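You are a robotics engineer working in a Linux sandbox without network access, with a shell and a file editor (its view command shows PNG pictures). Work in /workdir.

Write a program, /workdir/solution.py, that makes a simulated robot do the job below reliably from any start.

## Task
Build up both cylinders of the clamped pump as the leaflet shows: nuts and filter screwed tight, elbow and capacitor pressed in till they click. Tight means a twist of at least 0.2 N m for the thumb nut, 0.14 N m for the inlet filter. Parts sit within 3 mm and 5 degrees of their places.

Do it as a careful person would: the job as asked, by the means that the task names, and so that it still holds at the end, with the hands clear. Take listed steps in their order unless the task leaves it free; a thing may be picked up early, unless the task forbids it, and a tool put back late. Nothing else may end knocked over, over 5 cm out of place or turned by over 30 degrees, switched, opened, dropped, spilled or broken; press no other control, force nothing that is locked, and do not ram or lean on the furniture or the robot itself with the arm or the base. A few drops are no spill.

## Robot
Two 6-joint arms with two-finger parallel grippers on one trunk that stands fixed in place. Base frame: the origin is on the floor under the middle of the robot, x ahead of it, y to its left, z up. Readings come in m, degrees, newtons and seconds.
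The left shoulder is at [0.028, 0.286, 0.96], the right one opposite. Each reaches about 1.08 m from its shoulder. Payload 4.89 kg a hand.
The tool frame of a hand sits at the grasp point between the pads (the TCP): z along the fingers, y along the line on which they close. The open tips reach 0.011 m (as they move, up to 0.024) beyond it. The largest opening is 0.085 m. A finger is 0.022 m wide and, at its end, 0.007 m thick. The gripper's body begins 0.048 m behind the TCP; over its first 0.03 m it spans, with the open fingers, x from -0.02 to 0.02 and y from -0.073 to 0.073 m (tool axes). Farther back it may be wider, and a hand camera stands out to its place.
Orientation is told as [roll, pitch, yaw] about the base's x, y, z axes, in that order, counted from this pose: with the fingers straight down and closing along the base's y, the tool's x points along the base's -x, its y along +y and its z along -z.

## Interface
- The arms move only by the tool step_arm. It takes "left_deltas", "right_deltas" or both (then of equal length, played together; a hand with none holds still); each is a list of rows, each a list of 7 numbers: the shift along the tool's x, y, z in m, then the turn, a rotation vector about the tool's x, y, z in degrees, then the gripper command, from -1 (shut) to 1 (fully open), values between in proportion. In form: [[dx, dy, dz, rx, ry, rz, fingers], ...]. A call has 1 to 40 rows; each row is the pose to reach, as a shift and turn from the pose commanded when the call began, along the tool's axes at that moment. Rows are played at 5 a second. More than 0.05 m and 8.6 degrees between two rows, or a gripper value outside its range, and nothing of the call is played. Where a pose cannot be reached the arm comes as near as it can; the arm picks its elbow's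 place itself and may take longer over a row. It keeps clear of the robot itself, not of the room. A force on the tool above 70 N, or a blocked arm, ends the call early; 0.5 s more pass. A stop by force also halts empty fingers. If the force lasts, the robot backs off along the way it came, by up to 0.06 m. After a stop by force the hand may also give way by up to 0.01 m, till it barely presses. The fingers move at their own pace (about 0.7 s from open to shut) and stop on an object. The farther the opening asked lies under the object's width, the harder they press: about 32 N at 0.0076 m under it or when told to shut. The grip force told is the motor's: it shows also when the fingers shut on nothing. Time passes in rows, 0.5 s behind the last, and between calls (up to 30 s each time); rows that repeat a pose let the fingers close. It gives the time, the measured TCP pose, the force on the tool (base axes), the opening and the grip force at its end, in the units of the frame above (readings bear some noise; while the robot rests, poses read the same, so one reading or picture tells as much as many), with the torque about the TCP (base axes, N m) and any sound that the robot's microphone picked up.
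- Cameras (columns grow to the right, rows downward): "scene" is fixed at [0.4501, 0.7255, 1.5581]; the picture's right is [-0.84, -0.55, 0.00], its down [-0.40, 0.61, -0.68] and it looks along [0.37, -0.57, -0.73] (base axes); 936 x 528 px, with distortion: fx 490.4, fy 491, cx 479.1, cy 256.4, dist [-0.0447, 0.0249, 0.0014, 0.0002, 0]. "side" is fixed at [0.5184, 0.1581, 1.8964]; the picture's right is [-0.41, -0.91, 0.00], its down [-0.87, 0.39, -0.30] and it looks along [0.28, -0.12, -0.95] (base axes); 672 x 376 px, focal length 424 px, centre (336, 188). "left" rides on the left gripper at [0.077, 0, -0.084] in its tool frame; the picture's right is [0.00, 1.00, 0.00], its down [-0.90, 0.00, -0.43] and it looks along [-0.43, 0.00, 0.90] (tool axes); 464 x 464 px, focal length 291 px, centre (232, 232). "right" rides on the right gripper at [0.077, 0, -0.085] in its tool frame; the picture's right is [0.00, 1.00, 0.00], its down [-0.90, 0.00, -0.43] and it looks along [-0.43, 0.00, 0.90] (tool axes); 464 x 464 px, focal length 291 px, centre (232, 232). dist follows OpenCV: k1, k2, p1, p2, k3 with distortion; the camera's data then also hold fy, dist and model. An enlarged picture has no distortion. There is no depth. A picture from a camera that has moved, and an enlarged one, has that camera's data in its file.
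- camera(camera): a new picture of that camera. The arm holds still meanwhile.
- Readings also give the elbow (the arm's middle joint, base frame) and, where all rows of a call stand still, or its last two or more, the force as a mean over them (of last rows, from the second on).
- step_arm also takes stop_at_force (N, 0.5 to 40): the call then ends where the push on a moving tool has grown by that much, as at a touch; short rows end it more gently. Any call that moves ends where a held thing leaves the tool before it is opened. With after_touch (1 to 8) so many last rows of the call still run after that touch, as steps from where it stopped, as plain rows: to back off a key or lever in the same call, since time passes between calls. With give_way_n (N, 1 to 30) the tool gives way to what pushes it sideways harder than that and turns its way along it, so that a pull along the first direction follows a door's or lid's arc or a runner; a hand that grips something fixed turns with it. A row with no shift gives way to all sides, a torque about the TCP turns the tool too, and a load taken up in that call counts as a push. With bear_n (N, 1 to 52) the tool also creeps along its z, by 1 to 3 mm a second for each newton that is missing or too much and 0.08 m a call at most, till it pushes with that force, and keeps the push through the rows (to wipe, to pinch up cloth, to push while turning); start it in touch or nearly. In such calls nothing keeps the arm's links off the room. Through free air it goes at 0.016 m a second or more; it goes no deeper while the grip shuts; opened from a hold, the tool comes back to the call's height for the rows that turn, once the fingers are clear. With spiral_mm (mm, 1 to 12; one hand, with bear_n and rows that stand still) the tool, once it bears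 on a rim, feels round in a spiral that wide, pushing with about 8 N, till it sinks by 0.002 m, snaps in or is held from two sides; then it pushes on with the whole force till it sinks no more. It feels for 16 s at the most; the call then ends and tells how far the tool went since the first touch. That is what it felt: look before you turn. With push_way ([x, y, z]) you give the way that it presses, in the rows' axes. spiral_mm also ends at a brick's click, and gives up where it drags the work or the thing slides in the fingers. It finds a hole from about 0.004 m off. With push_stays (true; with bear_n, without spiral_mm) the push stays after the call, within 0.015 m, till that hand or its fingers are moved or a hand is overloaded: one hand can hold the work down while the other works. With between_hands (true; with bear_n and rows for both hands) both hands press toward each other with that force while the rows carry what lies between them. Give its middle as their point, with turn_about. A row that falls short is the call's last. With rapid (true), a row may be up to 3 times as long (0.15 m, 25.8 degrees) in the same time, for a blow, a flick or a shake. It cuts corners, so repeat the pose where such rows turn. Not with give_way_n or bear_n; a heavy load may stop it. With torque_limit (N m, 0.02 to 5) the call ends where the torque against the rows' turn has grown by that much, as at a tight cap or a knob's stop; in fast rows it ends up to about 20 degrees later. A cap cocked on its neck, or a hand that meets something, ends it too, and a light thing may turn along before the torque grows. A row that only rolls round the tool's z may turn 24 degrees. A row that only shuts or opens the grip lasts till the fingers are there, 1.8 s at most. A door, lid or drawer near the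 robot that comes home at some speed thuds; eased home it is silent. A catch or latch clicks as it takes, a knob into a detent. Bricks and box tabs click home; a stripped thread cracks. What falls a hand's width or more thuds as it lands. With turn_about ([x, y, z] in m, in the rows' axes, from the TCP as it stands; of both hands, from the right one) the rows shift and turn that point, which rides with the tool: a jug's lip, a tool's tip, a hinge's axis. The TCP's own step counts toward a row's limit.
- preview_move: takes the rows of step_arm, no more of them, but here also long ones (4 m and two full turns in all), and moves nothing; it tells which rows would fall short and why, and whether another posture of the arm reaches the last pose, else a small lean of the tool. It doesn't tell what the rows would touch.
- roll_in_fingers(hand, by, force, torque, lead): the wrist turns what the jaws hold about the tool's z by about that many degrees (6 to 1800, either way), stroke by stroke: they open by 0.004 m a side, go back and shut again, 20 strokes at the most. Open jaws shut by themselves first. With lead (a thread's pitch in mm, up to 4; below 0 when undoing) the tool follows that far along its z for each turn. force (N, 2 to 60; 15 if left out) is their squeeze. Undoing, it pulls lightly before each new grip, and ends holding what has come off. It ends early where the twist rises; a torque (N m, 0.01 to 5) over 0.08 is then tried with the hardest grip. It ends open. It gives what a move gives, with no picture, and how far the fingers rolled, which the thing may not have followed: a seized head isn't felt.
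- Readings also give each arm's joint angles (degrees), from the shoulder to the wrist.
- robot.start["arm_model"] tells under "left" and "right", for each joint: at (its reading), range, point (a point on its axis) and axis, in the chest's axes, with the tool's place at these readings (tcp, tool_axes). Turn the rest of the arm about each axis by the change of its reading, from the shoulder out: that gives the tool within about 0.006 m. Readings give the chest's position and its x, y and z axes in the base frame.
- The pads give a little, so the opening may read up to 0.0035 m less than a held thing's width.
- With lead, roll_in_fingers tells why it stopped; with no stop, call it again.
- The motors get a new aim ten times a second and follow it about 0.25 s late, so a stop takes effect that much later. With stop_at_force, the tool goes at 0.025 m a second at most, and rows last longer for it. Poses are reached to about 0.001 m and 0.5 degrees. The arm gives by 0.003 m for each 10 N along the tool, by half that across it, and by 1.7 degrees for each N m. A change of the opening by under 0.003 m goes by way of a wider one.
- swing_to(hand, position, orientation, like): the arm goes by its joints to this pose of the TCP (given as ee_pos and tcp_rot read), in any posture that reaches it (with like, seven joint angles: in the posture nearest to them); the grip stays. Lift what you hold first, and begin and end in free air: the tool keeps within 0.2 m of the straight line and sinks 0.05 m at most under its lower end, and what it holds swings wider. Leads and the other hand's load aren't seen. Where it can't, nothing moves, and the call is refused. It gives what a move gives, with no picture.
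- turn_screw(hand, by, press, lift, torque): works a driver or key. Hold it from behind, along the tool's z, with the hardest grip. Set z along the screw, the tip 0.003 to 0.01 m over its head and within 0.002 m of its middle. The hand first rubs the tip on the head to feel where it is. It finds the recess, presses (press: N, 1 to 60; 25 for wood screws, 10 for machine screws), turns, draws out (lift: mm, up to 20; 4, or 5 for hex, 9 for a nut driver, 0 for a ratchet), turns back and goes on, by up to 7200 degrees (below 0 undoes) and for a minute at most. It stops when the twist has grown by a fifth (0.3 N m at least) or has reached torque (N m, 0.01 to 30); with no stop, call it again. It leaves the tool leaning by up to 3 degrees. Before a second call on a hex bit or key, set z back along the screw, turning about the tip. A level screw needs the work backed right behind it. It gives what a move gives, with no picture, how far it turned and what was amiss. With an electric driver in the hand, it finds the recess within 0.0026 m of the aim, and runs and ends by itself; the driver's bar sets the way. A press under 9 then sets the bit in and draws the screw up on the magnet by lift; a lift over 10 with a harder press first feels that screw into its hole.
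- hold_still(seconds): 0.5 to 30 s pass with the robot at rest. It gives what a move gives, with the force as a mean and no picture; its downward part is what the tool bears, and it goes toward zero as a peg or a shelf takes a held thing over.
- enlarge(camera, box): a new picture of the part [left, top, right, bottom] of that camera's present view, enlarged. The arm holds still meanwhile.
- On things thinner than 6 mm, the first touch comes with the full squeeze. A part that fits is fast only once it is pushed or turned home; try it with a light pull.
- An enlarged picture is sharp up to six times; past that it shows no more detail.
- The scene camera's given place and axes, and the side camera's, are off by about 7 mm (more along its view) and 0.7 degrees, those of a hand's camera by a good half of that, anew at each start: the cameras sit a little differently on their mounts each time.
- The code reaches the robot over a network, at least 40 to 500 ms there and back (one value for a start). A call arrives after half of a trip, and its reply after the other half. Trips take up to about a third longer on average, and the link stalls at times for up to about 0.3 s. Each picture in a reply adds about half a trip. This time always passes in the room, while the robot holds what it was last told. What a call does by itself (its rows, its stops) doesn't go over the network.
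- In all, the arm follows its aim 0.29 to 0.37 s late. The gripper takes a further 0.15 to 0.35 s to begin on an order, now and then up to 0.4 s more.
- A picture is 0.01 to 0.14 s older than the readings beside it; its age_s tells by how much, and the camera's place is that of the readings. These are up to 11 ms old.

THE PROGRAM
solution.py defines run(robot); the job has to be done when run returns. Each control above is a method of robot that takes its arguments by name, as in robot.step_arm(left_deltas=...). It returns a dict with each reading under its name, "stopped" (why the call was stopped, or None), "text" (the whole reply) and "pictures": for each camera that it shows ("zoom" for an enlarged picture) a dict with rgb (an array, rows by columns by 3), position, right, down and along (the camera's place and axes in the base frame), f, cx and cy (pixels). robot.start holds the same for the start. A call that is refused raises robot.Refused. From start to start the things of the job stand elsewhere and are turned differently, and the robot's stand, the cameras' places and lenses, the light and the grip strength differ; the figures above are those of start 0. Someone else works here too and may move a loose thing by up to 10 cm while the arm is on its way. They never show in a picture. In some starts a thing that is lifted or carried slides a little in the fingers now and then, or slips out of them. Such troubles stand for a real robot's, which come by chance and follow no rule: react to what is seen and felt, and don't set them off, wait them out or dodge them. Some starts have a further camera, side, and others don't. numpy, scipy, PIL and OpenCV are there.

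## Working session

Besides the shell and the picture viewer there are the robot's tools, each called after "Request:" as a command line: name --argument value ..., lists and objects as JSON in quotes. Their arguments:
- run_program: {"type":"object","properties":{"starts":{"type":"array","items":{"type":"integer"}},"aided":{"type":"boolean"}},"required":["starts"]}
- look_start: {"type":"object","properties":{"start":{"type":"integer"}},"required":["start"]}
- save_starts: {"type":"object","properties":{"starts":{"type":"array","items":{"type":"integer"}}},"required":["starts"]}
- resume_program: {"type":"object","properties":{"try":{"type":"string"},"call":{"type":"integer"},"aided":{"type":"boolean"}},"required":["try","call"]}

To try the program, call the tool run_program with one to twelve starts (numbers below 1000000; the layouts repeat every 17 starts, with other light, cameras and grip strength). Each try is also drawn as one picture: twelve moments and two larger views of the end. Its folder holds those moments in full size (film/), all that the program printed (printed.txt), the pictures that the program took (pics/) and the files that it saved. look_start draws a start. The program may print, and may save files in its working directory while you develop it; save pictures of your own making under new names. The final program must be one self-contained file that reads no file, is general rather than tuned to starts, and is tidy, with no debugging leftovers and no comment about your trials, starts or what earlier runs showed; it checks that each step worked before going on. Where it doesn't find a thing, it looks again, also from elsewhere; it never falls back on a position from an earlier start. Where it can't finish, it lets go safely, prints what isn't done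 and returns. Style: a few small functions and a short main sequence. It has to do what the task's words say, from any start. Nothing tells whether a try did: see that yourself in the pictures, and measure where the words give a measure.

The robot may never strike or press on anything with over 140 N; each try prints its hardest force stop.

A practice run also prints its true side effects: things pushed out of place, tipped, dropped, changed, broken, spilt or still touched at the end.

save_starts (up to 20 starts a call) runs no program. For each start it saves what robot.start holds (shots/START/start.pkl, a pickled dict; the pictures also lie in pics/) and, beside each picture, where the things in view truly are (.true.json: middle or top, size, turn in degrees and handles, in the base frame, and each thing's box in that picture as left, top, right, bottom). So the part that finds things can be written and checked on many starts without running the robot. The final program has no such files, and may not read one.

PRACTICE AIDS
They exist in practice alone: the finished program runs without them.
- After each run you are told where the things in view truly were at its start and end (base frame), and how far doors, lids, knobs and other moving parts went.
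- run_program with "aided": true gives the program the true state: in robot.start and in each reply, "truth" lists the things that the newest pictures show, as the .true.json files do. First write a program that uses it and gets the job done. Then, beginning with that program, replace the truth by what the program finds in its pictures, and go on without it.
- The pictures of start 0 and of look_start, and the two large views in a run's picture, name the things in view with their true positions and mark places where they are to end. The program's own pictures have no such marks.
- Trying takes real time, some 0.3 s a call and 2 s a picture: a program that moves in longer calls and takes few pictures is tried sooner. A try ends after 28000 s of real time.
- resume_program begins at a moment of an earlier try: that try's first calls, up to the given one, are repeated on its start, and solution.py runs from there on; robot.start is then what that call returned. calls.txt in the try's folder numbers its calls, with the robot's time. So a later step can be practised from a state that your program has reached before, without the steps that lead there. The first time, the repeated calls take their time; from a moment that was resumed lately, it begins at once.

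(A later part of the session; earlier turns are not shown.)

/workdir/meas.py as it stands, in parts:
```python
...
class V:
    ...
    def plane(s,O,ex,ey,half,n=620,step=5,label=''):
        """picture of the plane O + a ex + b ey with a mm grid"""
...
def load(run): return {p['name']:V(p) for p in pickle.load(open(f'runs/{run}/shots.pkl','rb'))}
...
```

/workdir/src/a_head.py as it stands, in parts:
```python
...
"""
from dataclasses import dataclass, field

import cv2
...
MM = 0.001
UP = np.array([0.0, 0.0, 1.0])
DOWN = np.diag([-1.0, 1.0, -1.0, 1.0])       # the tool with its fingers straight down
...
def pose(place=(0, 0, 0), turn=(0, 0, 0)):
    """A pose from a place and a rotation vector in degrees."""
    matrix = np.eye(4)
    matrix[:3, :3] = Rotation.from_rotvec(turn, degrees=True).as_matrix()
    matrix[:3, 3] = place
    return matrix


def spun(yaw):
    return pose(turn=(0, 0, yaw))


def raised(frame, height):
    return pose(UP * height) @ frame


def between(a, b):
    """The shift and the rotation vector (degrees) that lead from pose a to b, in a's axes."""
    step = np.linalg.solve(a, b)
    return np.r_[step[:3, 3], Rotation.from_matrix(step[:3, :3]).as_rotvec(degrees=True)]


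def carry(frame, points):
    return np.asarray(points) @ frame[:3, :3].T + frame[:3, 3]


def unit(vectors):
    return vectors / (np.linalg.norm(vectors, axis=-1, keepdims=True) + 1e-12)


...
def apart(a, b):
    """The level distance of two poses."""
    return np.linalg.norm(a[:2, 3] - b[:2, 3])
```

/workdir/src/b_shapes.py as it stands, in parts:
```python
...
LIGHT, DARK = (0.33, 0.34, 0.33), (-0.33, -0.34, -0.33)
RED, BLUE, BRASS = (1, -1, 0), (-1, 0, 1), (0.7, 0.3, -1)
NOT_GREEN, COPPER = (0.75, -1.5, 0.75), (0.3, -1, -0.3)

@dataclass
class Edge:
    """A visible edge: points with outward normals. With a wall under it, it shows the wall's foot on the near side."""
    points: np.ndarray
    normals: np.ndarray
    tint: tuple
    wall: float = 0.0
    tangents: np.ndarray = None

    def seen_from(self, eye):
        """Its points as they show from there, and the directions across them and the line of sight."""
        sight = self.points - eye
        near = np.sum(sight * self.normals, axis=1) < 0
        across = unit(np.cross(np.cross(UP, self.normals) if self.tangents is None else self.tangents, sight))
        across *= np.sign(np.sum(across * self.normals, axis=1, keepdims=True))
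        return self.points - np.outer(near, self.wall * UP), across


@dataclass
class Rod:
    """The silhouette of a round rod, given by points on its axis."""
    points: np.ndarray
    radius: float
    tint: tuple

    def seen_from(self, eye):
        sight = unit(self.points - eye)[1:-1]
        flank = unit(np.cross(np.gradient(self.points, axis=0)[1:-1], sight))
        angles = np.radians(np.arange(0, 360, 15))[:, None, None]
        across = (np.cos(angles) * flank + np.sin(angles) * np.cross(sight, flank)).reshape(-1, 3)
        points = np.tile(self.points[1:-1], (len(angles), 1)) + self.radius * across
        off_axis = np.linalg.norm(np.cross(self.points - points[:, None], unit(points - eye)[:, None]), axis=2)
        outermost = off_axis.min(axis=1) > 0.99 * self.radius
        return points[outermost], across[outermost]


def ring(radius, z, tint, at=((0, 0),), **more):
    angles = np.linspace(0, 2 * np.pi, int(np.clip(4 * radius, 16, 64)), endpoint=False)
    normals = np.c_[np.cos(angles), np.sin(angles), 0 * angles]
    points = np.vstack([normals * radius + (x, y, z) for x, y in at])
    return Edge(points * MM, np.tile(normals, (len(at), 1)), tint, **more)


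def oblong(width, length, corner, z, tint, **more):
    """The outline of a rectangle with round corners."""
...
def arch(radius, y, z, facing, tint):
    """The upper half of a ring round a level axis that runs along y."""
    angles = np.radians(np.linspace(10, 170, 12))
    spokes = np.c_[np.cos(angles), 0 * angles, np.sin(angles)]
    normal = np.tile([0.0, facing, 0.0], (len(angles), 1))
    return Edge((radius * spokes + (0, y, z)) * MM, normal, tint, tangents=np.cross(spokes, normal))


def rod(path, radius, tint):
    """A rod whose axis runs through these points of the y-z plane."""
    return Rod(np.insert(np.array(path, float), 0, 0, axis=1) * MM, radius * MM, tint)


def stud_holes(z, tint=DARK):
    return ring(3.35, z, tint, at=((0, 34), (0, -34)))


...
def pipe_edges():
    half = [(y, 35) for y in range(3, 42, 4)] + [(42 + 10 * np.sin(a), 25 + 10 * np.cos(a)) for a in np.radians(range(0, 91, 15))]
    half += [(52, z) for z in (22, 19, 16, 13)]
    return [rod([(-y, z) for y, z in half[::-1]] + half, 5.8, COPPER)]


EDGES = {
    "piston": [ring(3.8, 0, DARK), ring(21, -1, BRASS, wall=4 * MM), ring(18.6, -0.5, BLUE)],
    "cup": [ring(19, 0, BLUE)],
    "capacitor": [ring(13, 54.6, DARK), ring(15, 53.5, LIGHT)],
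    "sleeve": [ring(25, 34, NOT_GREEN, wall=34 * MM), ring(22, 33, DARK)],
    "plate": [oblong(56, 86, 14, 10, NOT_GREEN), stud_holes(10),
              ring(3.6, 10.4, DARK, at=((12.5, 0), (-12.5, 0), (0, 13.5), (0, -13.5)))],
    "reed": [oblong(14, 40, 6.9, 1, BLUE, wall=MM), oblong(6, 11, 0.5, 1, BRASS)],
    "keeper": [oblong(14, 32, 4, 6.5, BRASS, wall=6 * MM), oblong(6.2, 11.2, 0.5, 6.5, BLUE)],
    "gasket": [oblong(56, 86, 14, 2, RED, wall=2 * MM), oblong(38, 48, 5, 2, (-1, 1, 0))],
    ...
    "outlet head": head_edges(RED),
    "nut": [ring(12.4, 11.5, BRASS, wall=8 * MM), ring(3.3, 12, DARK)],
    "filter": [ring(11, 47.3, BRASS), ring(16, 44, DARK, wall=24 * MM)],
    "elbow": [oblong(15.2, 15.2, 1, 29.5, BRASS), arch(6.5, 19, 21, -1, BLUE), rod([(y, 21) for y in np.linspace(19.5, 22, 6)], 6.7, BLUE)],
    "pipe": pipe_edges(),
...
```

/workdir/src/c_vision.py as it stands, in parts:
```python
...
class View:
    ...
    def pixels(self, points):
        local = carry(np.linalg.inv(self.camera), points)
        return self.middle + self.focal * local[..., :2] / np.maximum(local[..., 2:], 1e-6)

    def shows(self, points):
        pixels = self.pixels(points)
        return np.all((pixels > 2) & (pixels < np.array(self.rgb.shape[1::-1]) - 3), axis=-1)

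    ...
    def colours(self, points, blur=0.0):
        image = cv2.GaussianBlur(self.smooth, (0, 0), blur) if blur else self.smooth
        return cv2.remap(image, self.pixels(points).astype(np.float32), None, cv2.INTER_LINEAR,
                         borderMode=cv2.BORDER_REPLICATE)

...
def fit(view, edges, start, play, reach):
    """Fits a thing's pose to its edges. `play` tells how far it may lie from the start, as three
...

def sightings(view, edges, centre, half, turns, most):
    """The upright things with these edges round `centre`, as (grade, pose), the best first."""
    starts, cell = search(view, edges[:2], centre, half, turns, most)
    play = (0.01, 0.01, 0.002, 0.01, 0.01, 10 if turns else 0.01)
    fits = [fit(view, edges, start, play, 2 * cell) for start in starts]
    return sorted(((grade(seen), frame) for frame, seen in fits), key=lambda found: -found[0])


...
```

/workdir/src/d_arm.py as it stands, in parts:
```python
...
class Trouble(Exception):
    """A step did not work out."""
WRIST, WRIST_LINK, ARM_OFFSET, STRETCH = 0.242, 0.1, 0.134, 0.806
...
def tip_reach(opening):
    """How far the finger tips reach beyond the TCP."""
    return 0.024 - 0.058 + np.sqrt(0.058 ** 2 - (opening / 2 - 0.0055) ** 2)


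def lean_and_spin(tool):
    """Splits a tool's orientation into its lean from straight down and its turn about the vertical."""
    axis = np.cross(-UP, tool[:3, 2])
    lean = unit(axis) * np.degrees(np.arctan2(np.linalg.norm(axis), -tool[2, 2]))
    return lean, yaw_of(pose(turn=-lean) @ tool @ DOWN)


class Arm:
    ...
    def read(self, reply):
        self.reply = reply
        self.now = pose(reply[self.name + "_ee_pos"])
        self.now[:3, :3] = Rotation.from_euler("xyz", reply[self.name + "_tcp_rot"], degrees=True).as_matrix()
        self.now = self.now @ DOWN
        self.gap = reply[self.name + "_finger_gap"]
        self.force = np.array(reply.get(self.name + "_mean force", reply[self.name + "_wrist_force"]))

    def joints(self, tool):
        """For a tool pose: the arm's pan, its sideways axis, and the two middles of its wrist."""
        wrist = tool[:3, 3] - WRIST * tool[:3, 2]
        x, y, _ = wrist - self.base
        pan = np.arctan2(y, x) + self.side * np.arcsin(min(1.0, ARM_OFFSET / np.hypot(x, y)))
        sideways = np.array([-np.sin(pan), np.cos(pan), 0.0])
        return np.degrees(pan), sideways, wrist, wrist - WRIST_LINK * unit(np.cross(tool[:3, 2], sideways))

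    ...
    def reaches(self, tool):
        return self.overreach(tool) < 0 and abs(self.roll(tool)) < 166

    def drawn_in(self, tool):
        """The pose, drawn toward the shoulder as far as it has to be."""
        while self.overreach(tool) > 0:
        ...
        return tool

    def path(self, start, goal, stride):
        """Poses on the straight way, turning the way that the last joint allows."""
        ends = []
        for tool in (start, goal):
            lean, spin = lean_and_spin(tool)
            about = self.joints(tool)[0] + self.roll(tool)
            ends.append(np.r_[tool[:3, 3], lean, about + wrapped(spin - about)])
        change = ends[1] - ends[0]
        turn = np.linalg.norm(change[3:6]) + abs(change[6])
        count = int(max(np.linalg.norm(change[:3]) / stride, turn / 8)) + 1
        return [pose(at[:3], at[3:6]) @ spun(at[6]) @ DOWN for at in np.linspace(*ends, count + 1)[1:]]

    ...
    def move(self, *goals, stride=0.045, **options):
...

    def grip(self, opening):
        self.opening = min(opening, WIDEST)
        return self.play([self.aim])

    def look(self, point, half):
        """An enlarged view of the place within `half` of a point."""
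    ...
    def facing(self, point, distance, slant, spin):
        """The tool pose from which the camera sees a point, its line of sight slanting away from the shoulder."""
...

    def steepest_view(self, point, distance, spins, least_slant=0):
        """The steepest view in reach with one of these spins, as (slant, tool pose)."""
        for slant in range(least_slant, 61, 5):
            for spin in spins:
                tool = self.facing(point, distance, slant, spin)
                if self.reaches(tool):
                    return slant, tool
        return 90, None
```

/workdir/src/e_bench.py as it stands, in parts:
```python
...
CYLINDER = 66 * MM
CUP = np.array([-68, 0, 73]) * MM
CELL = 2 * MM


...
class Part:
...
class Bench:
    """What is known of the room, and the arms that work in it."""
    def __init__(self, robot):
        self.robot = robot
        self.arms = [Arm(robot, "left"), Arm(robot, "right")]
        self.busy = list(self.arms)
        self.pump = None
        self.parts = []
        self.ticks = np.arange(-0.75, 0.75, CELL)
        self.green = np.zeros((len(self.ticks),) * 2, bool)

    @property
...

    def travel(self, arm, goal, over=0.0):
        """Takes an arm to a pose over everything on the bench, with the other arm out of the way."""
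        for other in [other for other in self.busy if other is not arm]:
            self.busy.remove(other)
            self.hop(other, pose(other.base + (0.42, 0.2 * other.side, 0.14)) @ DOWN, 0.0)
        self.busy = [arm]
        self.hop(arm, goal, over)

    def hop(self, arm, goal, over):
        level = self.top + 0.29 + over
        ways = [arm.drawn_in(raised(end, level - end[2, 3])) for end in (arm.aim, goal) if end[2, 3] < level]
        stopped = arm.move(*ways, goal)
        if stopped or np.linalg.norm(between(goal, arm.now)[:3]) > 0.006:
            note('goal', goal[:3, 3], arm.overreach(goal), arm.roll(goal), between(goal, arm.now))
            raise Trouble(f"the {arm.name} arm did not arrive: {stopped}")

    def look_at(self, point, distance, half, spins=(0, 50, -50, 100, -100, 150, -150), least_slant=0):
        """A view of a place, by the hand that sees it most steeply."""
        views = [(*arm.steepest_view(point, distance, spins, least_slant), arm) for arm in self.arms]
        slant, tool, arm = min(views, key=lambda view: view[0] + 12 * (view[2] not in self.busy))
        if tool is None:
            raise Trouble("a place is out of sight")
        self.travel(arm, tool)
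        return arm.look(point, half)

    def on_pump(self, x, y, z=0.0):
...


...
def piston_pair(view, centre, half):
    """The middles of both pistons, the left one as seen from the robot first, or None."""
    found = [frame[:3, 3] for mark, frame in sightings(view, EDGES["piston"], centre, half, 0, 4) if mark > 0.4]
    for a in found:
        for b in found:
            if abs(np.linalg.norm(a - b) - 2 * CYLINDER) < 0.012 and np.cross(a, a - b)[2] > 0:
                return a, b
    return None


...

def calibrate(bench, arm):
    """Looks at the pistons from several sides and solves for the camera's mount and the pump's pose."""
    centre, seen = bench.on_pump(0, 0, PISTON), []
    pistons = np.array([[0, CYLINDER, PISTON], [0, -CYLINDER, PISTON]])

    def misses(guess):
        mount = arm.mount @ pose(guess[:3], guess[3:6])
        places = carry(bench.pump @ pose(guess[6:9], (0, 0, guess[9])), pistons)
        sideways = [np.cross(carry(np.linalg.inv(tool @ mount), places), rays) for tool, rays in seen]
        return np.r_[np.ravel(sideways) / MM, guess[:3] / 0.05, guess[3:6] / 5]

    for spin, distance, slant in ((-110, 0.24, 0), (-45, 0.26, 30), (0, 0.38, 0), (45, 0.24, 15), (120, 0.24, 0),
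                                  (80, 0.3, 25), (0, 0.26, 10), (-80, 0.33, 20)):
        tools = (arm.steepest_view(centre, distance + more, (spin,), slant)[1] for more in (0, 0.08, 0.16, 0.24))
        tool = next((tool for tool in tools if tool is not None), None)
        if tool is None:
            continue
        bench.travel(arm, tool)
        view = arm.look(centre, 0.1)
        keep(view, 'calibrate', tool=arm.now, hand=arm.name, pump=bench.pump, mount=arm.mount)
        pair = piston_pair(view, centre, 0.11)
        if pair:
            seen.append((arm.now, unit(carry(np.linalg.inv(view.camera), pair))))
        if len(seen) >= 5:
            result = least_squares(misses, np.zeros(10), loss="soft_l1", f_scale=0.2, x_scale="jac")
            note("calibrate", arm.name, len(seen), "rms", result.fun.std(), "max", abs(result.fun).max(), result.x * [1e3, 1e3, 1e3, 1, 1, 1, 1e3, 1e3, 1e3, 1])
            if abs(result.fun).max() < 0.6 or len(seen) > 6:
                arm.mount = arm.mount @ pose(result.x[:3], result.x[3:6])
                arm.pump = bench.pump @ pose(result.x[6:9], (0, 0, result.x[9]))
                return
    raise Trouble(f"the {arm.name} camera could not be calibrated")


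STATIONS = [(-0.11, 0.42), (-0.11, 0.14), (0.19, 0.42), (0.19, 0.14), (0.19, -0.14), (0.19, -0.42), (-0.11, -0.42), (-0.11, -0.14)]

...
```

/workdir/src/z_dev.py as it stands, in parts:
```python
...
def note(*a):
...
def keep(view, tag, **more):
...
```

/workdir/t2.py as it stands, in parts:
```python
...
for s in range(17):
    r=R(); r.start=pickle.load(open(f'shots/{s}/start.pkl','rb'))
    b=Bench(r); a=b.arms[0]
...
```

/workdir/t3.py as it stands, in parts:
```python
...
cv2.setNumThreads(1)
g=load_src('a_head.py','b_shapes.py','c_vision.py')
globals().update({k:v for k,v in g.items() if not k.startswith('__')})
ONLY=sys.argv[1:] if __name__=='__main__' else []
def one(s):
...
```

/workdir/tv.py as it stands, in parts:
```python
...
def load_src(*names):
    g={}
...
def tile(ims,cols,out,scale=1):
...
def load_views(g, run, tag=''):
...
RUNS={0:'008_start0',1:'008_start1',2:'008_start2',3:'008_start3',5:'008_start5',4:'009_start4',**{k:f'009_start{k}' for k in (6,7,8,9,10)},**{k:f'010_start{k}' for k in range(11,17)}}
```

View /workdir/tmp/s.png

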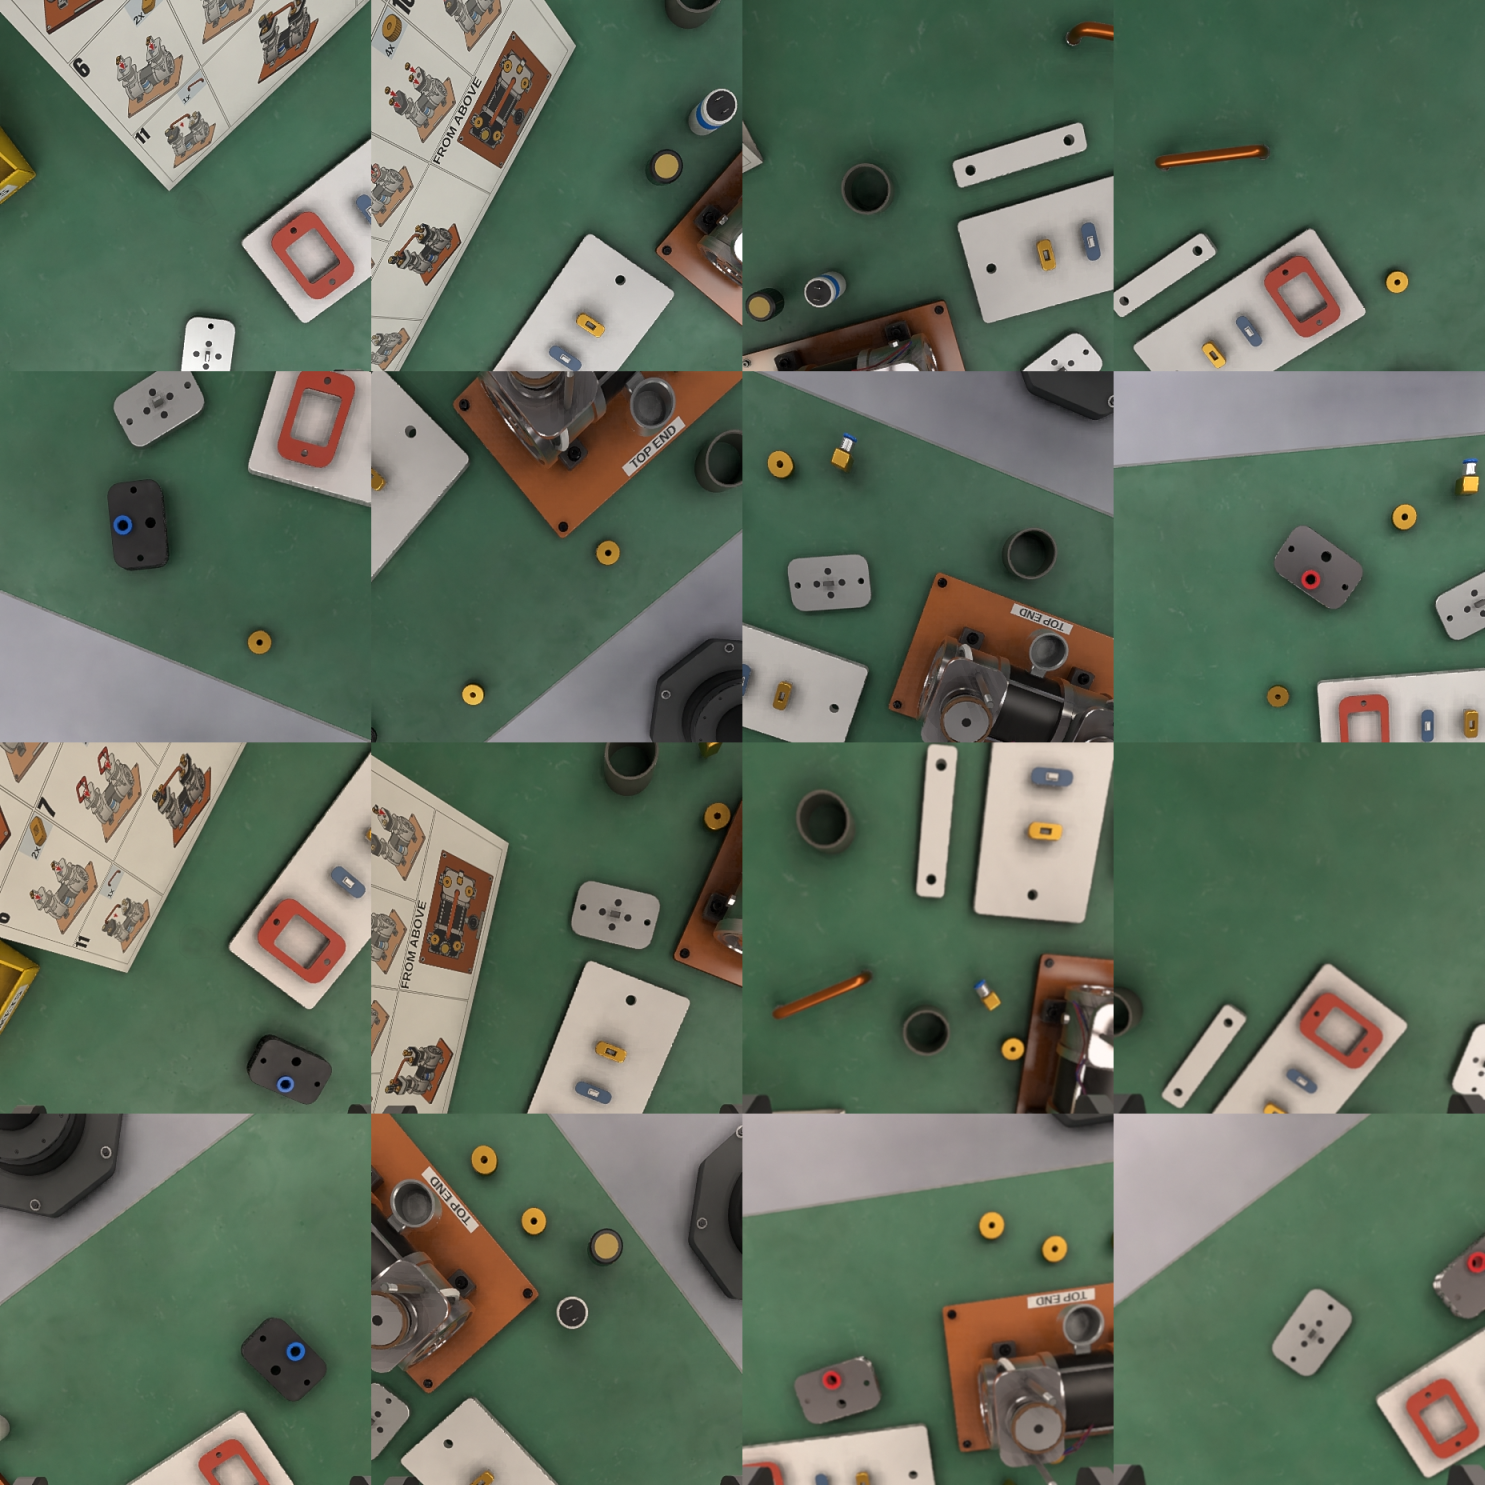

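```bash
cd /workdir && python - <<'E'
s=open('src/b_shapes.py').read()
s=s.replace('''    return [rod([(-y, z) for y, z in half[::-1]] + half, 5.8, COPPER)]''','''    return [rod([(-y, z) for y, z in half[::-1]] + half, 5.8, tint) for tint in (RED, COPPER)]''')
s=s.replace('ring(12.4, 11.5, BRASS, wall=8 * MM)','ring(12.2, 11.8, BRASS)')
s=s.replace('oblong(14, 32, 4, 6.5, BRASS, wall=6 * MM)','oblong(13.6, 31, 4.5, 5.5, BRASS)')
s=s.replace('oblong(56, 86, 14, 10, NOT_GREEN), stud_holes(10)','oblong(55.6, 85.6, 14, 10, LIGHT), stud_holes(10)')
s=s.replace('arch(6.5, 19, 21','arch(6.5, 19.5, 21')
a=s.index("\n\n@dataclass\nclass Kind")
s=s[:a]+'''
@dataclass
class Kind:
    """Sizes in mm. `turns` is the turn after which the part looks the same (0: round),
    `tips` the height of the finger tips over its foot when it is gripped."""
    count: int
    width: float
    length: float
    height: float
    turns: int
    tips: float
    perch: float = 0.0      # how high over the bench it waits


KINDS = {
    "capacitor": Kind(1, 30, 30, 62, 0, 33),
    "sleeve": Kind(2, 50, 50, 34, 0, 16),
    "plate": Kind(2, 56, 86, 10, 180, 2.5),
    "reed": Kind(2, 14, 40, 1, 180, -3, perch=21),
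    "keeper": Kind(2, 14, 32, 7, 180, 1, perch=21),
    "gasket": Kind(2, 56, 86, 2, 180, -3, perch=21),
    "inlet head": Kind(1, 56, 86, 26, 360, 5),
    "outlet head": Kind(1, 56, 86, 26, 360, 5),
    "nut": Kind(4, 25, 25, 12, 0, 3.5),
    "elbow": Kind(1, 16, 45, 30, 360, 19),
    "filter": Kind(1, 32, 32, 47, 0, 26),
    "pipe": Kind(1, 12, 118, 41, 180, 27),
}


@dataclass
class Seat:
    """Where a part belongs on the pump (mm and degrees), how high over that it first meets
    something on its way down, and how it is made fast."""
    name: str
    x: float
    y: float
    z: float
    yaw: float
    entry: float
    click: bool = False
    twist: float = 0.0

    @property
    def frame(self):
        return pose(np.array([self.x, self.y, self.z]) * MM) @ spun(self.yaw)


LEFT, RIGHT = 66, -66
LEAFLET = [
    Seat("capacitor", -68, 0, 47, 0, 26, click=True),
    *(Seat("sleeve", 0, y, 122, 0, 29) for y in (LEFT, RIGHT)),
    *(Seat("plate", 0, y, 156, 90, 41) for y in (LEFT, RIGHT)),
    *(Seat("reed", 0, y, 166, 90, 9) for y in (LEFT, RIGHT)),
    *(Seat("keeper", 0, y, 167, 90, 8) for y in (LEFT, RIGHT)),
    *(Seat("gasket", 0, y, 166, 90, 31) for y in (LEFT, RIGHT)),
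    Seat("inlet head", 0, LEFT, 168, -90, 29),
    Seat("outlet head", 0, RIGHT, 168, 90, 29),
    *(Seat("nut", x, y, 190, 0, 7, twist=0.2) for y in (LEFT, RIGHT) for x in (34, -34)),
    Seat("elbow", 0, RIGHT - 14, 185, 180, 9, click=True),
    Seat("filter", 0, LEFT + 14, 185, 0, 9, twist=0.14),
    Seat("pipe", 0, 0, 181, 0, 9),
]


'''
open('src/b_shapes.py','w').write(s)

s=open('src/c_vision.py').read()
s=s.replace('''def sightings(view, edges, centre, half, turns, most):''','''def sightings(view, edges, centre, half, turns, most, rise=0.1 * MM):''').replace("play = (0.01, 0.01, 0.002, 0.01, 0.01,","play = (0.01, 0.01, rise, 0.01, 0.01,")
open('src/c_vision.py','w').write(s)

s=open('src/e_bench.py').read()
s=s[:s.index("STATIONS =")]
s=s.replace('''        self.ticks = np.arange(-0.75, 0.75, CELL)
        self.green = np.zeros((len(self.ticks),) * 2, bool)
''','''        self.scenery = self.bare = np.zeros((0, 3))
''').replace("CUP = np.array([-68, 0, 73]) * MM\nCELL = 2 * MM\n","LEVEL = 0.3                 # at this height over the bench a hand clears everything on it\n")
s=s.replace('''    def travel(self, arm, goal, over=0.0):''','''    def travel(self, arm, goal):''').replace("0.14)) @ DOWN, 0.0)","0.14)) @ DOWN)").replace("self.hop(arm, goal, over)","self.hop(arm, goal)")
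a=s.index("    def hop("); b=s.index("    def look_at(")
s=s[:a]+'''    def hop(self, arm, goal):
        ways = [self.above(arm, end) for end in (arm.aim, goal) if end[2, 3] < self.top + LEVEL]
        arm.go(*ways, goal)

    def above(self, arm, tool):
        return arm.drawn_in(raised(tool, self.top + LEVEL - tool[2, 3]))

    def loose(self, name):
        """The best sightings of a kind, as many as are not yet on the pump."""
        same = [part for part in self.parts if part.name == name]
        return sorted((part for part in same if not part.fitted),
                      key=lambda part: -part.grade)[:KINDS[name].count - sum(part.fitted for part in same)]

    def known(self):
        return [part for part in self.parts if part.fitted] + [part for name in KINDS for part in self.loose(name)]

'''+s[b:]
s=s.replace('''    found = [frame[:3, 3] for mark, frame in sightings(view, EDGES["piston"], centre, half, 0, 4) if mark > 0.4]
''','''    found = [fit(view, EDGES["piston"][:1], frame, (0.01, 0.01, 0.0001, 0.01, 0.01, 0.01), MM)[0][:3, 3]
             for mark, frame in sightings(view, EDGES["piston"], centre, half, 0, 4, rise=2 * MM) if mark > 0.4]
''')
a=s.index("    for spin, distance, slant in ((-110"); b=s.index("        bench.travel(arm, tool)\n        view = arm.look(centre")
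s=s[:a]+'''    for spin, distance, slant, aside in CALIBRATION_VIEWS:
        tools = (arm.steepest_view(centre, distance + more, (spin,), slant, aside)[1] for more in (0, 0.08, 0.16, 0.24))
        tool = next((tool for tool in tools if tool is not None), None)
        if tool is None:
            continue
'''+s[b:]
s=s.replace("def calibrate(","""CALIBRATION_VIEWS = [(-110, 0.24, 0, 0), (-45, 0.26, 30, 0), (0, 0.33, 0, 0.13), (0, 0.33, 0, -0.13), (45, 0.24, 15, 0),
                     (120, 0.24, 0, 0), (80, 0.3, 25, 0), (0, 0.33, 15, 0.1), (0, 0.33, 15, -0.1), (-80, 0.33, 20, 0)]


def calibrate(""").replace("if len(seen) >= 5:","if len(seen) >= 6:").replace("or len(seen) > 6","or len(seen) > 7").replace("view = arm.look(centre, 0.1)","view = arm.look(centre, 0.11)")
open('src/e_bench.py','w').write(s.rstrip()+"\n\n\n")

s=open('src/d_arm.py').read()
s=s.replace('''    def grip(self, opening):''','''    def go(self, *goals):
        """A move through free air."""
        for _ in range(2):
            stopped = self.move(*goals)
            if not stopped and np.linalg.norm(between(goals[-1], self.now)[:3]) < 0.005:
                return
            note("not arrived", stopped, between(goals[-1], self.now))
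            goals = goals[-1:]
            if stopped:
                break
        raise Trouble(f"the {self.name} arm did not arrive ({stopped})")

    def grip(self, opening):''')
s=s.replace("def steepest_view(self, point, distance, spins, least_slant=0):","def steepest_view(self, point, distance, spins, least_slant=0, aside=0.0):").replace("tool = self.facing(point, distance, slant, spin)\n","tool = self.facing(point, distance, slant, spin) @ pose((0, aside, 0))\n")
s=s.replace('''    def path(self, start''','''    def balls(self, tool, opening):
        """The fingers, and the rest of the arm, as balls: rows of a middle and a radius."""
        _, sideways, wrist, inner = self.joints(tool)
        joint = inner + self.side * ARM_OFFSET * sideways
        forearm = [joint + unit(self.base - joint) * way for way in (0.06, 0.12, 0.18, 0.24)]
        links = np.array([wrist, (wrist + inner) / 2, inner, (inner + joint) / 2, joint, *forearm])
        fingers, body = (np.c_[carry(tool, balls[:, :3]), balls[:, 3]] for balls in hand_balls(opening))
        return fingers, np.vstack([body, np.c_[links, np.full(len(links), 0.052)]])

    def path(self, start''')
s=s.replace('''def lean_and_spin(''','''@cache
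def hand_balls(opening):
    tip, side = tip_reach(opening) / MM, opening / 2 / MM
    fingers = [(x, way * (side + 3.5), tip - back, 4) for way in (-1, 1) for x in (-7.5, 0, 7.5) for back in range(4, 37, 8)]
    knuckles = [ball for way in (-1, 1) for ball in ((0, way * (side + 12), tip - 47, 15), (0, way * (0.7 * side + 23), -68, 21))]
    body = [(0, 0, -70, 23), (0, 0, -108, 42), (0, 0, -150, 44), (0, 0, -195, 44), (77, 0, -100, 28), (45, 0, -115, 25)]
    return np.array(fingers) * MM, np.array(knuckles + body) * MM


def lean_and_spin(''')
open('src/d_arm.py','w').write(s)
s=open('src/a_head.py').read().replace("from dataclasses import dataclass, field","from dataclasses import dataclass\nfrom functools import cache")
open('src/a_head.py','w').write(s)
E
cat > src/f_survey.py <<'E'
# ---------------------------------------------------------------- finding the parts and what is in the way

STATIONS = [(-0.1, 0.42), (-0.1, 0.14), (0.18, 0.42), (0.18, 0.14), (0.18, -0.14), (0.18, -0.42), (-0.1, -0.42), (-0.1, -0.14)]
MORE_STATIONS = [(0.06, -0.28), (0.3, -0.26), (0.26, 0), (0.06, 0.28), (0.04, 0.56), (-0.22, 0.28), (-0.22, 0),
                 (-0.22, -0.28), (0.04, -0.56), (0.3, -0.52)]
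CELL = 3 * MM


def take_stock(bench, centre, distance, half):
    """Looks at a place on the bench and notes the loose parts there."""
    view = bench.look_at(centre, distance, half)
    keep(view, "survey", centre=centre, pump=bench.pump)
    note_parts(bench, view, centre, 1.15 * half)
    return view


def note_parts(bench, view, centre, half):
    for name, kind in KINDS.items():
        if sum(part.fitted for part in bench.parts if part.name == name) == kind.count:
            continue
        for mark, frame in sightings(view, EDGES[name], centre + kind.perch * MM * UP, half, kind.turns, kind.count + 4):
            rivals = [part for part in bench.parts if not part.fitted and apart(part.frame, frame) < 0.018]
            if mark > 0.5 and all(part.grade < mark for part in rivals):
                bench.parts = [part for part in bench.parts if part not in rivals] + [Part(name, frame, mark)]


def all_found(bench):
    return sum(part.fitted or part.grade > 0.74 for part in bench.known()) == len(LEAFLET)


def survey(bench):
    """Looks the bench over, and from further places as long as a part is missing."""
    views = [take_stock(bench, bench.on_pump(x, y), 0.47, 0.21) for x, y in STATIONS]
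    for x, y in MORE_STATIONS:
        if not all_found(bench):
            views.append(take_stock(bench, bench.on_pump(x, y), 0.47, 0.21))
    chart(bench, views)


def solid(frame, width, length, height, round_=False):
    """Points on the skin of an upright box or cylinder (sizes in mm)."""
    x, y, z = np.meshgrid(*(np.linspace(low, 1, int(size / 5) + 2) for low, size in ((-1, width), (-1, length), (0, height))))
    outward = np.maximum(abs(x), abs(y))
    scale = outward / (np.hypot(x, y) + 1e-9) if round_ else 1
    points = np.stack([x * scale * width / 2, y * scale * length / 2, z * height], axis=-1)
    return carry(frame, points[(outward == 1) | (z == 1)] * MM)


def part_solid(part):
    kind = KINDS[part.name]
    return solid(part.frame, kind.width, kind.length, kind.height, kind.turns == 0)


def pump_solid(pump):
    pieces = [(-18, 0, 164, 248, 12, False), (0, 0, 130, 160, 32, False), (0, 0, 92, 216, 100, False), (-68, 0, 38, 38, 73, True)]
    for y in (LEFT, RIGHT):
        pieces += [(0, y, 86, 56, 122, False), (0, y, 42, 42, 151, True), (34, y, 6, 6, 197, True), (-34, y, 6, 6, 197, True)]
    return np.vstack([solid(pump @ pose((x * MM, y * MM, 0)), *sizes) for x, y, *sizes in pieces])


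def chart(bench, views):
    """Tells the bare green bench from what stands on it besides the parts: low trays, and the leaning leaflet."""
    local = np.stack(np.meshgrid(np.arange(-0.35, 0.5, CELL), np.arange(-0.7, 0.7, CELL), 0.0), axis=-1)[:, :, 0]
    grid = carry(bench.pump, local)
    green, other = np.zeros((2,) + grid.shape[:2], bool)
    for view in views:
        hue, saturation, _ = cv2.split(cv2.cvtColor(view.colours(grid) / 255, cv2.COLOR_RGB2HSV))
        parts = np.zeros(view.rgb.shape[:2], np.uint8)
        for part in bench.known():
            cv2.fillConvexPoly(parts, cv2.convexHull(view.pixels(part_solid(part)).astype(np.int32)), 1)
        parts = cv2.remap(cv2.dilate(parts, np.ones((9, 9))), view.pixels(grid).astype(np.float32), None, cv2.INTER_NEAREST)
        shown, is_green = view.shows(grid), (abs(hue - 140) < 45) & (saturation > 0.2)
        green |= shown & is_green
        other |= shown & ~is_green & (parts == 0)
    covered = ndimage.binary_opening(other & ~green, iterations=2)
    wide = ndimage.distance_transform_edt(ndimage.distance_transform_edt(~green) * CELL < 0.075) * CELL < 0.11
    behind = local[covered & wide & (local[..., 0] > 0.2)]
    leaflet = []
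    for y in np.unique(behind[:, 1]):
        front = behind[behind[:, 1] == y, 0].min()
        if front < np.percentile(behind[:, 0], 2) + 0.04:
            leaflet += [(front + 0.55 * z, y, z) for z in np.arange(0, 0.27, 0.006)]
    low = local[covered & ~(wide & (local[..., 0] < -0.1))] + 12 * MM * UP
    bench.scenery = np.vstack([pump_solid(bench.pump), carry(bench.pump, np.vstack([low, *leaflet]))])
    bench.bare = grid[ndimage.distance_transform_edt(green) * CELL > 0.05]


E
cat > src/g_plan.py <<'E'
# ---------------------------------------------------------------- choosing a grip

SPARE = 0.01        # the open fingers stand this much wider than the part
HOVER = 0.09


@dataclass
class Plan:
    cost: float
    part: Part
    arm: Arm
    start: np.ndarray       # the part's pose where it is picked up
    hold: np.ndarray        # the tool's pose in the part's frame
    end: np.ndarray         # the part's pose where it is let go
    staged: bool = False    # whether that is only a stop on the bench, for a new grip


def opening_for(name):
    return KINDS[name].width * MM + SPARE


def holds(name, upright):
    """The ways to grip a part, as (lean, the tool's pose in the part's frame)."""
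    kind = KINDS[name]
    for tilt in (0,) if upright else range(-42, 43, 7):
        for roll in range(-40, 41, 10) if name == "pipe" else (0,):
            for flip in (90, -90) if kind.turns == 360 else (90,):
                height = kind.tips + 6 * np.cos(np.radians(tilt)) + 11 * abs(np.sin(np.radians(tilt)))
                yield np.hypot(tilt, roll), (pose(height * MM * UP, (0, roll, 0)) @ spun(flip) @ DOWN @ pose(turn=(0, tilt, 0))
                                             @ pose((0, 0, 6 * MM - tip_reach(kind.width * MM))))


def likenesses(frame, name):
    return [frame @ spun(yaw) for yaw in range(0, 360, KINDS[name].turns or 15)]


def hover(arm, tool):
    return arm.drawn_in(raised(tool, HOVER))


class Room:
    """Everything that a hand has to keep clear of while it handles one part."""

    def __init__(self, bench, part):
        self.bench, self.opening = bench, opening_for(part.name)
        self.points = cKDTree(np.vstack([bench.scenery] + [part_solid(other) for other in bench.known() if other is not part]))

    def gaps(self, arm, tools):
        """How near the fingers, and the rest of the arm, come to anything at these poses."""
        fingers, body = map(np.vstack, zip(*(arm.balls(tool, self.opening) for tool in tools)))
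        gaps = [np.min(self.points.query(balls[:, :3], distance_upper_bound=0.075)[0] - balls[:, 3]) for balls in (fingers, body)]
        return gaps[0], min(gaps[1], np.min(body[:, 2] - body[:, 3]) - self.bench.top)

    def risk(self, arm, tools):
        fingers, body = self.gaps(arm, tools)
        return 4 * max(0, 1 - fingers / 0.008) ** 2 + 8 * max(0, 1 - body / 0.02) ** 2

    def best(self, arm, frames, hold, lift):
        """Of a part's like poses, the one at which this hold is safest, as (risk, pose)."""
        options = [(self.risk(arm, [frame @ hold]) + abs(arm.roll(frame @ hold)) / 300, k) for k, frame in enumerate(frames)
                   if arm.reaches(raised(frame @ hold, lift))]
        best = (np.inf, None)
        for least, k in sorted(options):
            if least >= best[0]:
                break
            tool = frames[k] @ hold
            way = arm.path(self.bench.above(arm, tool), hover(arm, tool), 0.04) + arm.path(hover(arm, tool), tool, 0.03)
            risk = self.risk(arm, way) + abs(arm.roll(tool)) / 300
            best = (risk, frames[k]) if risk < best[0] else best
        return best


def plans(bench, part, ends, upright, lift):
    """The best plan for each arm and hold that takes a part to one of these poses."""
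    room = Room(bench, part)
    for arm in bench.arms:
        for lean, hold in holds(part.name, upright):
            there, start = room.best(arm, likenesses(part.frame, part.name), hold, 0.03)
            here, end = room.best(arm, ends, hold, lift) if start is not None else (0, None)
            if end is not None:
                yield Plan(there + here + (lean / 20) ** 2 + 0.3 * (arm not in bench.busy), part, arm, start, hold, end)


def free_spot(bench, part):
    """A bare place on the bench, near the part and far from the others, that either hand could reach from straight above."""
    others = cKDTree(np.vstack([part_solid(other) for other in bench.known() if other is not part] + [pump_solid(bench.pump)])[:, :2])
    spots = bench.bare[::7]
    crowding = np.maximum(0, 0.11 - others.query(spots[:, :2])[0])
    stretch = np.min([np.linalg.norm((spots - arm.base)[:, :2], axis=1) for arm in bench.arms], axis=0)
    way = np.linalg.norm(spots - part.frame[:3, 3], axis=1)
    return spots[np.argmin(20 * crowding + 50 * np.maximum(0, stretch - 0.82) + way)]


def choose(bench, seat):
    """The safest way to bring a part to its seat, if need be by a stop on the bench."""
    ends = likenesses(bench.pump @ seat.frame, seat.name)
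    options = [plan for part in bench.loose(seat.name) for plan in plans(bench, part, ends, seat.twist > 0, seat.entry * MM + 0.01)]
    if min((plan.cost for plan in options), default=np.inf) > 6:
        for part in bench.loose(seat.name):
            spot = pose(free_spot(bench, part))
            for plan in plans(bench, part, [spot @ spun(yaw) for yaw in range(0, 360, 30)], False, 0.03):
                plan.cost, plan.staged = plan.cost + 6, True
                options.append(plan)
    if not options:
        raise Trouble(f"no {seat.name} is within reach")
    return min(options, key=lambda plan: plan.cost)


E
cat > t9.py <<'E'
from tv import *
import os
g=load_src('a_head.py','b_shapes.py','c_vision.py','d_arm.py','e_bench.py','f_survey.py','g_plan.py')
g['note']=g['keep']=lambda *a,**k:None
globals().update({k:v for k,v in g.items() if not k.startswith('__')})
cv2.setNumThreads(1)
class R: pass
def make(s):
    r=R(); r.start=pickle.load(open(f'shots/{s}/start.pkl','rb'))
    b=Bench(r); vs=load_views(g,RUNS[s],'survey'); b.pump=vs[0].info['pump']
    f=f'tmp/parts{s}.pkl'
    if os.path.exists(f): b.parts=[Part(*p) for p in pickle.load(open(f,'rb'))]
    else:
        for v in vs: note_parts(b,v,v.info['centre'],0.23)
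        pickle.dump([(p.name,p.frame,p.grade) for p in b.parts],open(f,'wb'))
    chart(b,vs)
    return b
def picture(b):
    im=np.zeros((850//2,1400//2,3),np.uint8)
    def put(P,col):
        L=carry(np.linalg.inv(b.pump),P); o=np.argsort(L[:,2]); L=L[o]
        for p in L:
            c=col if col is not None else (80+int(min(p[2],0.27)*600),80,80)
            cv2.circle(im,(int((0.7-p[1])*500),int((0.5-p[0])*500)),1,c,-1)
    put(b.bare,(0,90,0)); put(b.scenery,None)
    for p in b.known(): put(part_solid(p),(255,255,0))
    return im
def one(s):
    b=make(s)
    weak=[(p.name,round(p.grade,2)) for p in b.known() if p.grade<0.8]
    extra=[(p.name,round(p.grade,2)) for p in b.parts if p not in b.known() and p.grade>0.6]
    return s,len(b.known()),weak,extra,picture(b)
if __name__=='__main__':
    from multiprocessing import Pool
    ims=[]
    with Pool(2) as p:
        for s,n,w,e,im in p.imap(one,range(17)): print(s,n,w,'extra',e,flush=True); ims.append(im)
    tile(ims[:9],3,'tmp/maps.png',0.9)
E
rm -f tmp/parts*.pkl; export OMP_NUM_THREADS=1 OPENBLAS_NUM_THREADS=1; time python t9.py 2>&1 | sed 's/np.float64//g'
```

```text
0 20 [] extra []
1 20 [('pipe', (0.62))] extra []
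2 20 [] extra []
3 20 [] extra [('pipe', (0.61))]
4 20 [] extra []
5 20 [] extra [('reed', (0.62))]
6 20 [] extra []
7 20 [('sleeve', (0.7)), ('pipe', (0.76))] extra []
8 20 [('sleeve', (0.75))] extra [('pipe', (0.6))]
9 20 [] extra [('reed', (0.67)), ('pipe', (0.6))]
10 20 [('pipe', (0.61))] extra []
11 20 [] extra [('pipe', (0.6))]
12 20 [] extra []
13 20 [('sleeve', (0.76))] extra [('reed', (0.73)), ('reed', (0.68)), ('reed', (0.61))]
14 20 [('sleeve', (0.76))] extra []
15 20 [('elbow', (0.8))] extra []
16 20 [('sleeve', (0.56))] extra []
real	5m19.275s
user	9m51.273s
sys	0m4.143s
```

View /workdir/tmp/maps.png

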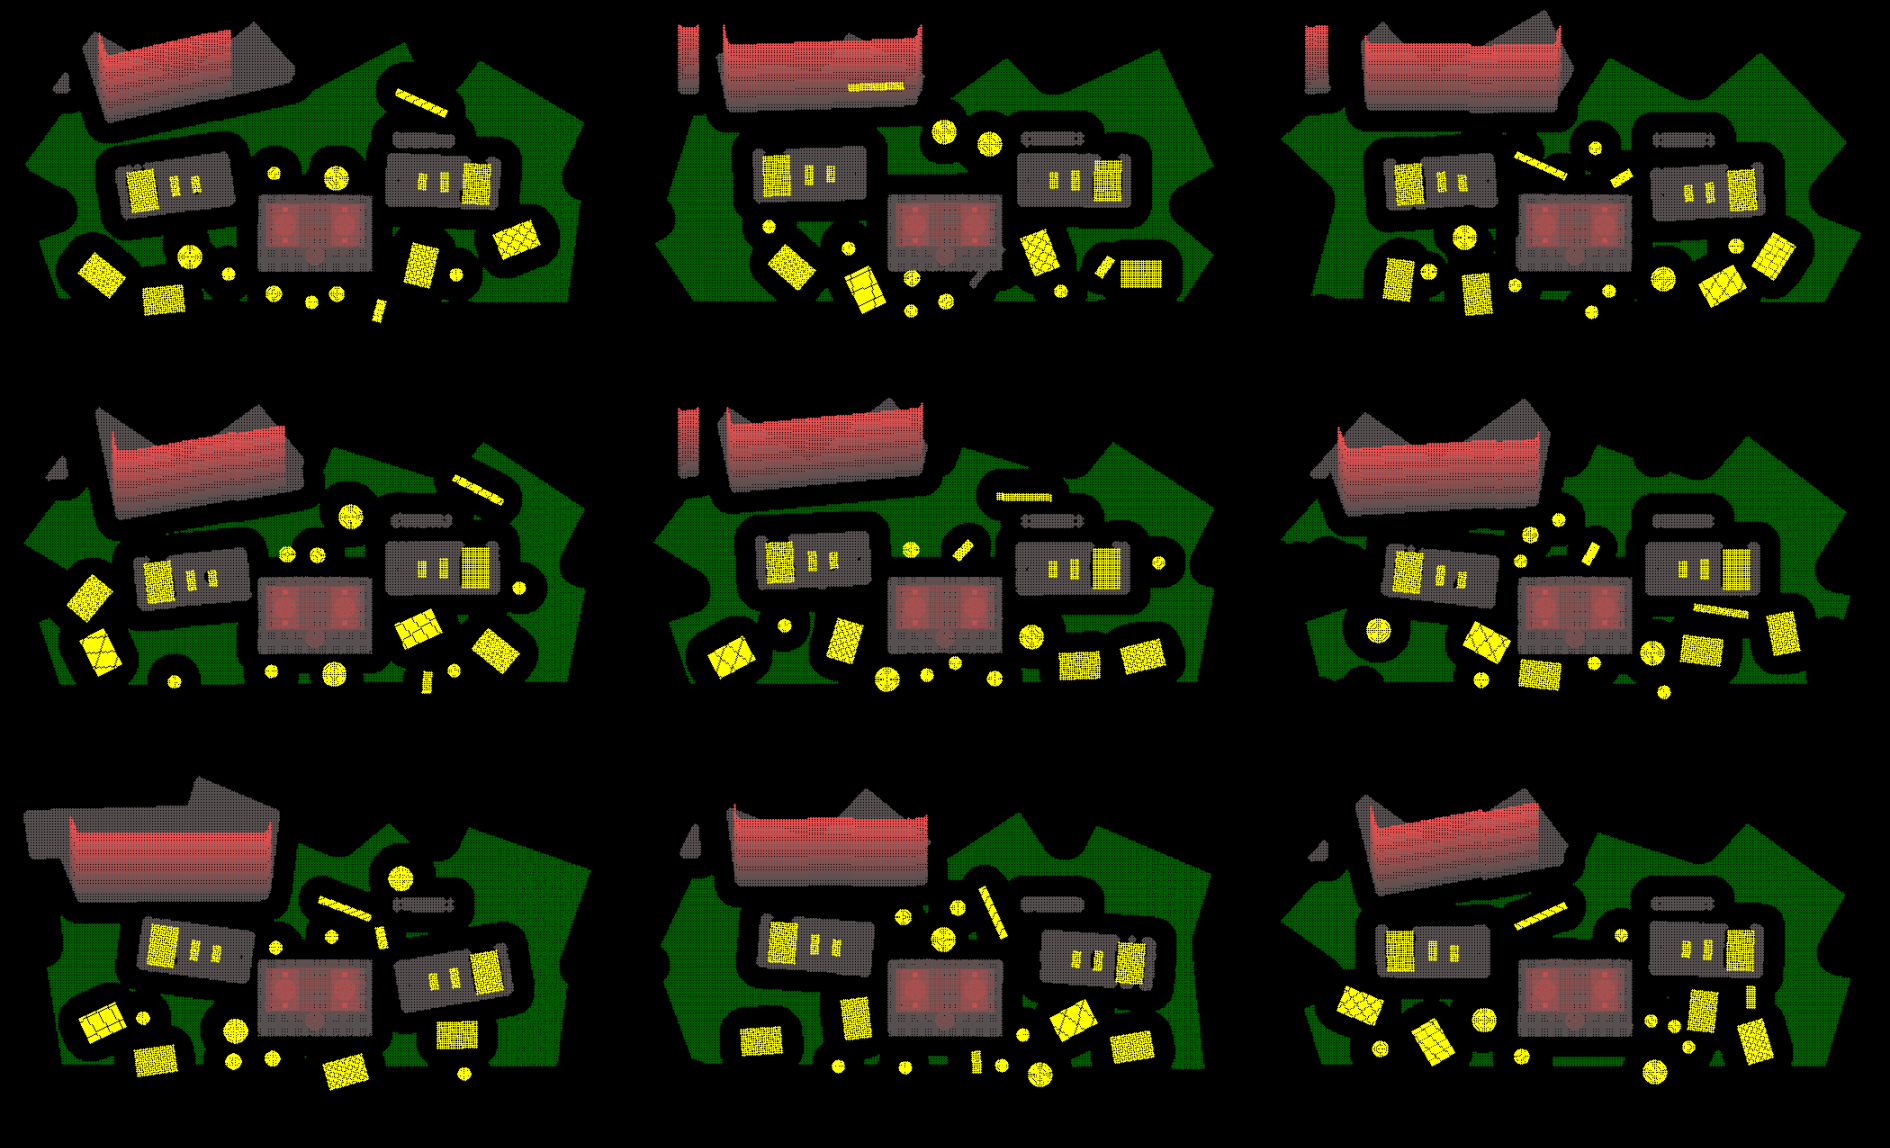

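```bash
cd /workdir && python - <<'E'
s=open('src/b_shapes.py').read()
s=s.replace('''    """The silhouette of a round rod, given by points on its axis."""
    points: np.ndarray
    radius: float
    tint: tuple
''','''    """One side (+1 or -1 along x) of the silhouette of a round rod, given by points on its axis."""
    points: np.ndarray
    radius: float
    tint: tuple
    side: int
''')
s=s.replace('''        angles = np.radians(np.arange(0, 360, 15))[:, None, None]
''','''        angles = np.radians(np.arange(-90, 90, 15) + 90 * (self.side < 0) * 2)[:, None, None]
''').replace("np.arange(-90, 90, 15) + 90 * (self.side < 0) * 2","np.arange(-90, 90, 15)").replace("flank = unit(np.cross(","flank = self.side * unit(np.cross(")
s=s.replace('''    """A rod whose axis runs through these points of the y-z plane."""
    return Rod(np.insert(np.array(path, float), 0, 0, axis=1) * MM, radius * MM, tint)''','''    """Both sides of a rod whose axis runs through these points of the y-z plane."""
    return [Rod(np.insert(np.array(path, float), 0, 0, axis=1) * MM, radius * MM, tint, side) for side in (1, -1)]''').replace("One side (+1 or -1 along x) of","One side (+1 or -1) of")
s=s.replace("[rod([(-y, z) for y, z in half[::-1]] + half, 5.8, tint) for tint in (RED, COPPER)]","rod([(-y, z) for y, z in half[::-1]] + half, 5.8, COPPER)")
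s=s.replace("rod([(y, 21) for y in np.linspace(19.5, 22, 6)], 6.7, BLUE)]","*rod([(y, 21) for y in np.linspace(19.5, 22, 6)], 6.7, BLUE)]")
s=s.replace('ring(25, 34, NOT_GREEN, wall=34 * MM), ring(22, 33, DARK)','ring(24.8, 33.7, (1.1, -1.2, 1.1)), ring(22, 33, DARK)')
open('src/b_shapes.py','w').write(s)
E
export OMP_NUM_THREADS=1 OPENBLAS_NUM_THREADS=1; time python -u t3.py elbow pipe sleeve
```

```text
{'sleeve': 1.4, 'elbow': 4.4, 'pipe': 4.3}
{'sleeve': 1.4, 'elbow': 4.4, 'pipe': 4.0}
sleeve 98/36 98/43 100/42 100/39 100/35 97/46 100/42 87/40 100/38 98/39 100/42 100/41 100/35 98/44 100/46 92/34 57/40
elbow 100/24 94/19 100/24 96/22 100/22 94/27 100/19 97/30 100/17 84/18 94/23 66/22 94/16 84/21 94/16 81/22 100/26
pipe 85/46 91/49 90/45 90/42 90/54 88/48 90/42 87/50 91/43 93/40 44/37 92/40 88/48 94/51 54/52 92/55 92/50
real	1m31.043s
user	2m39.409s
sys	0m2.119s
```

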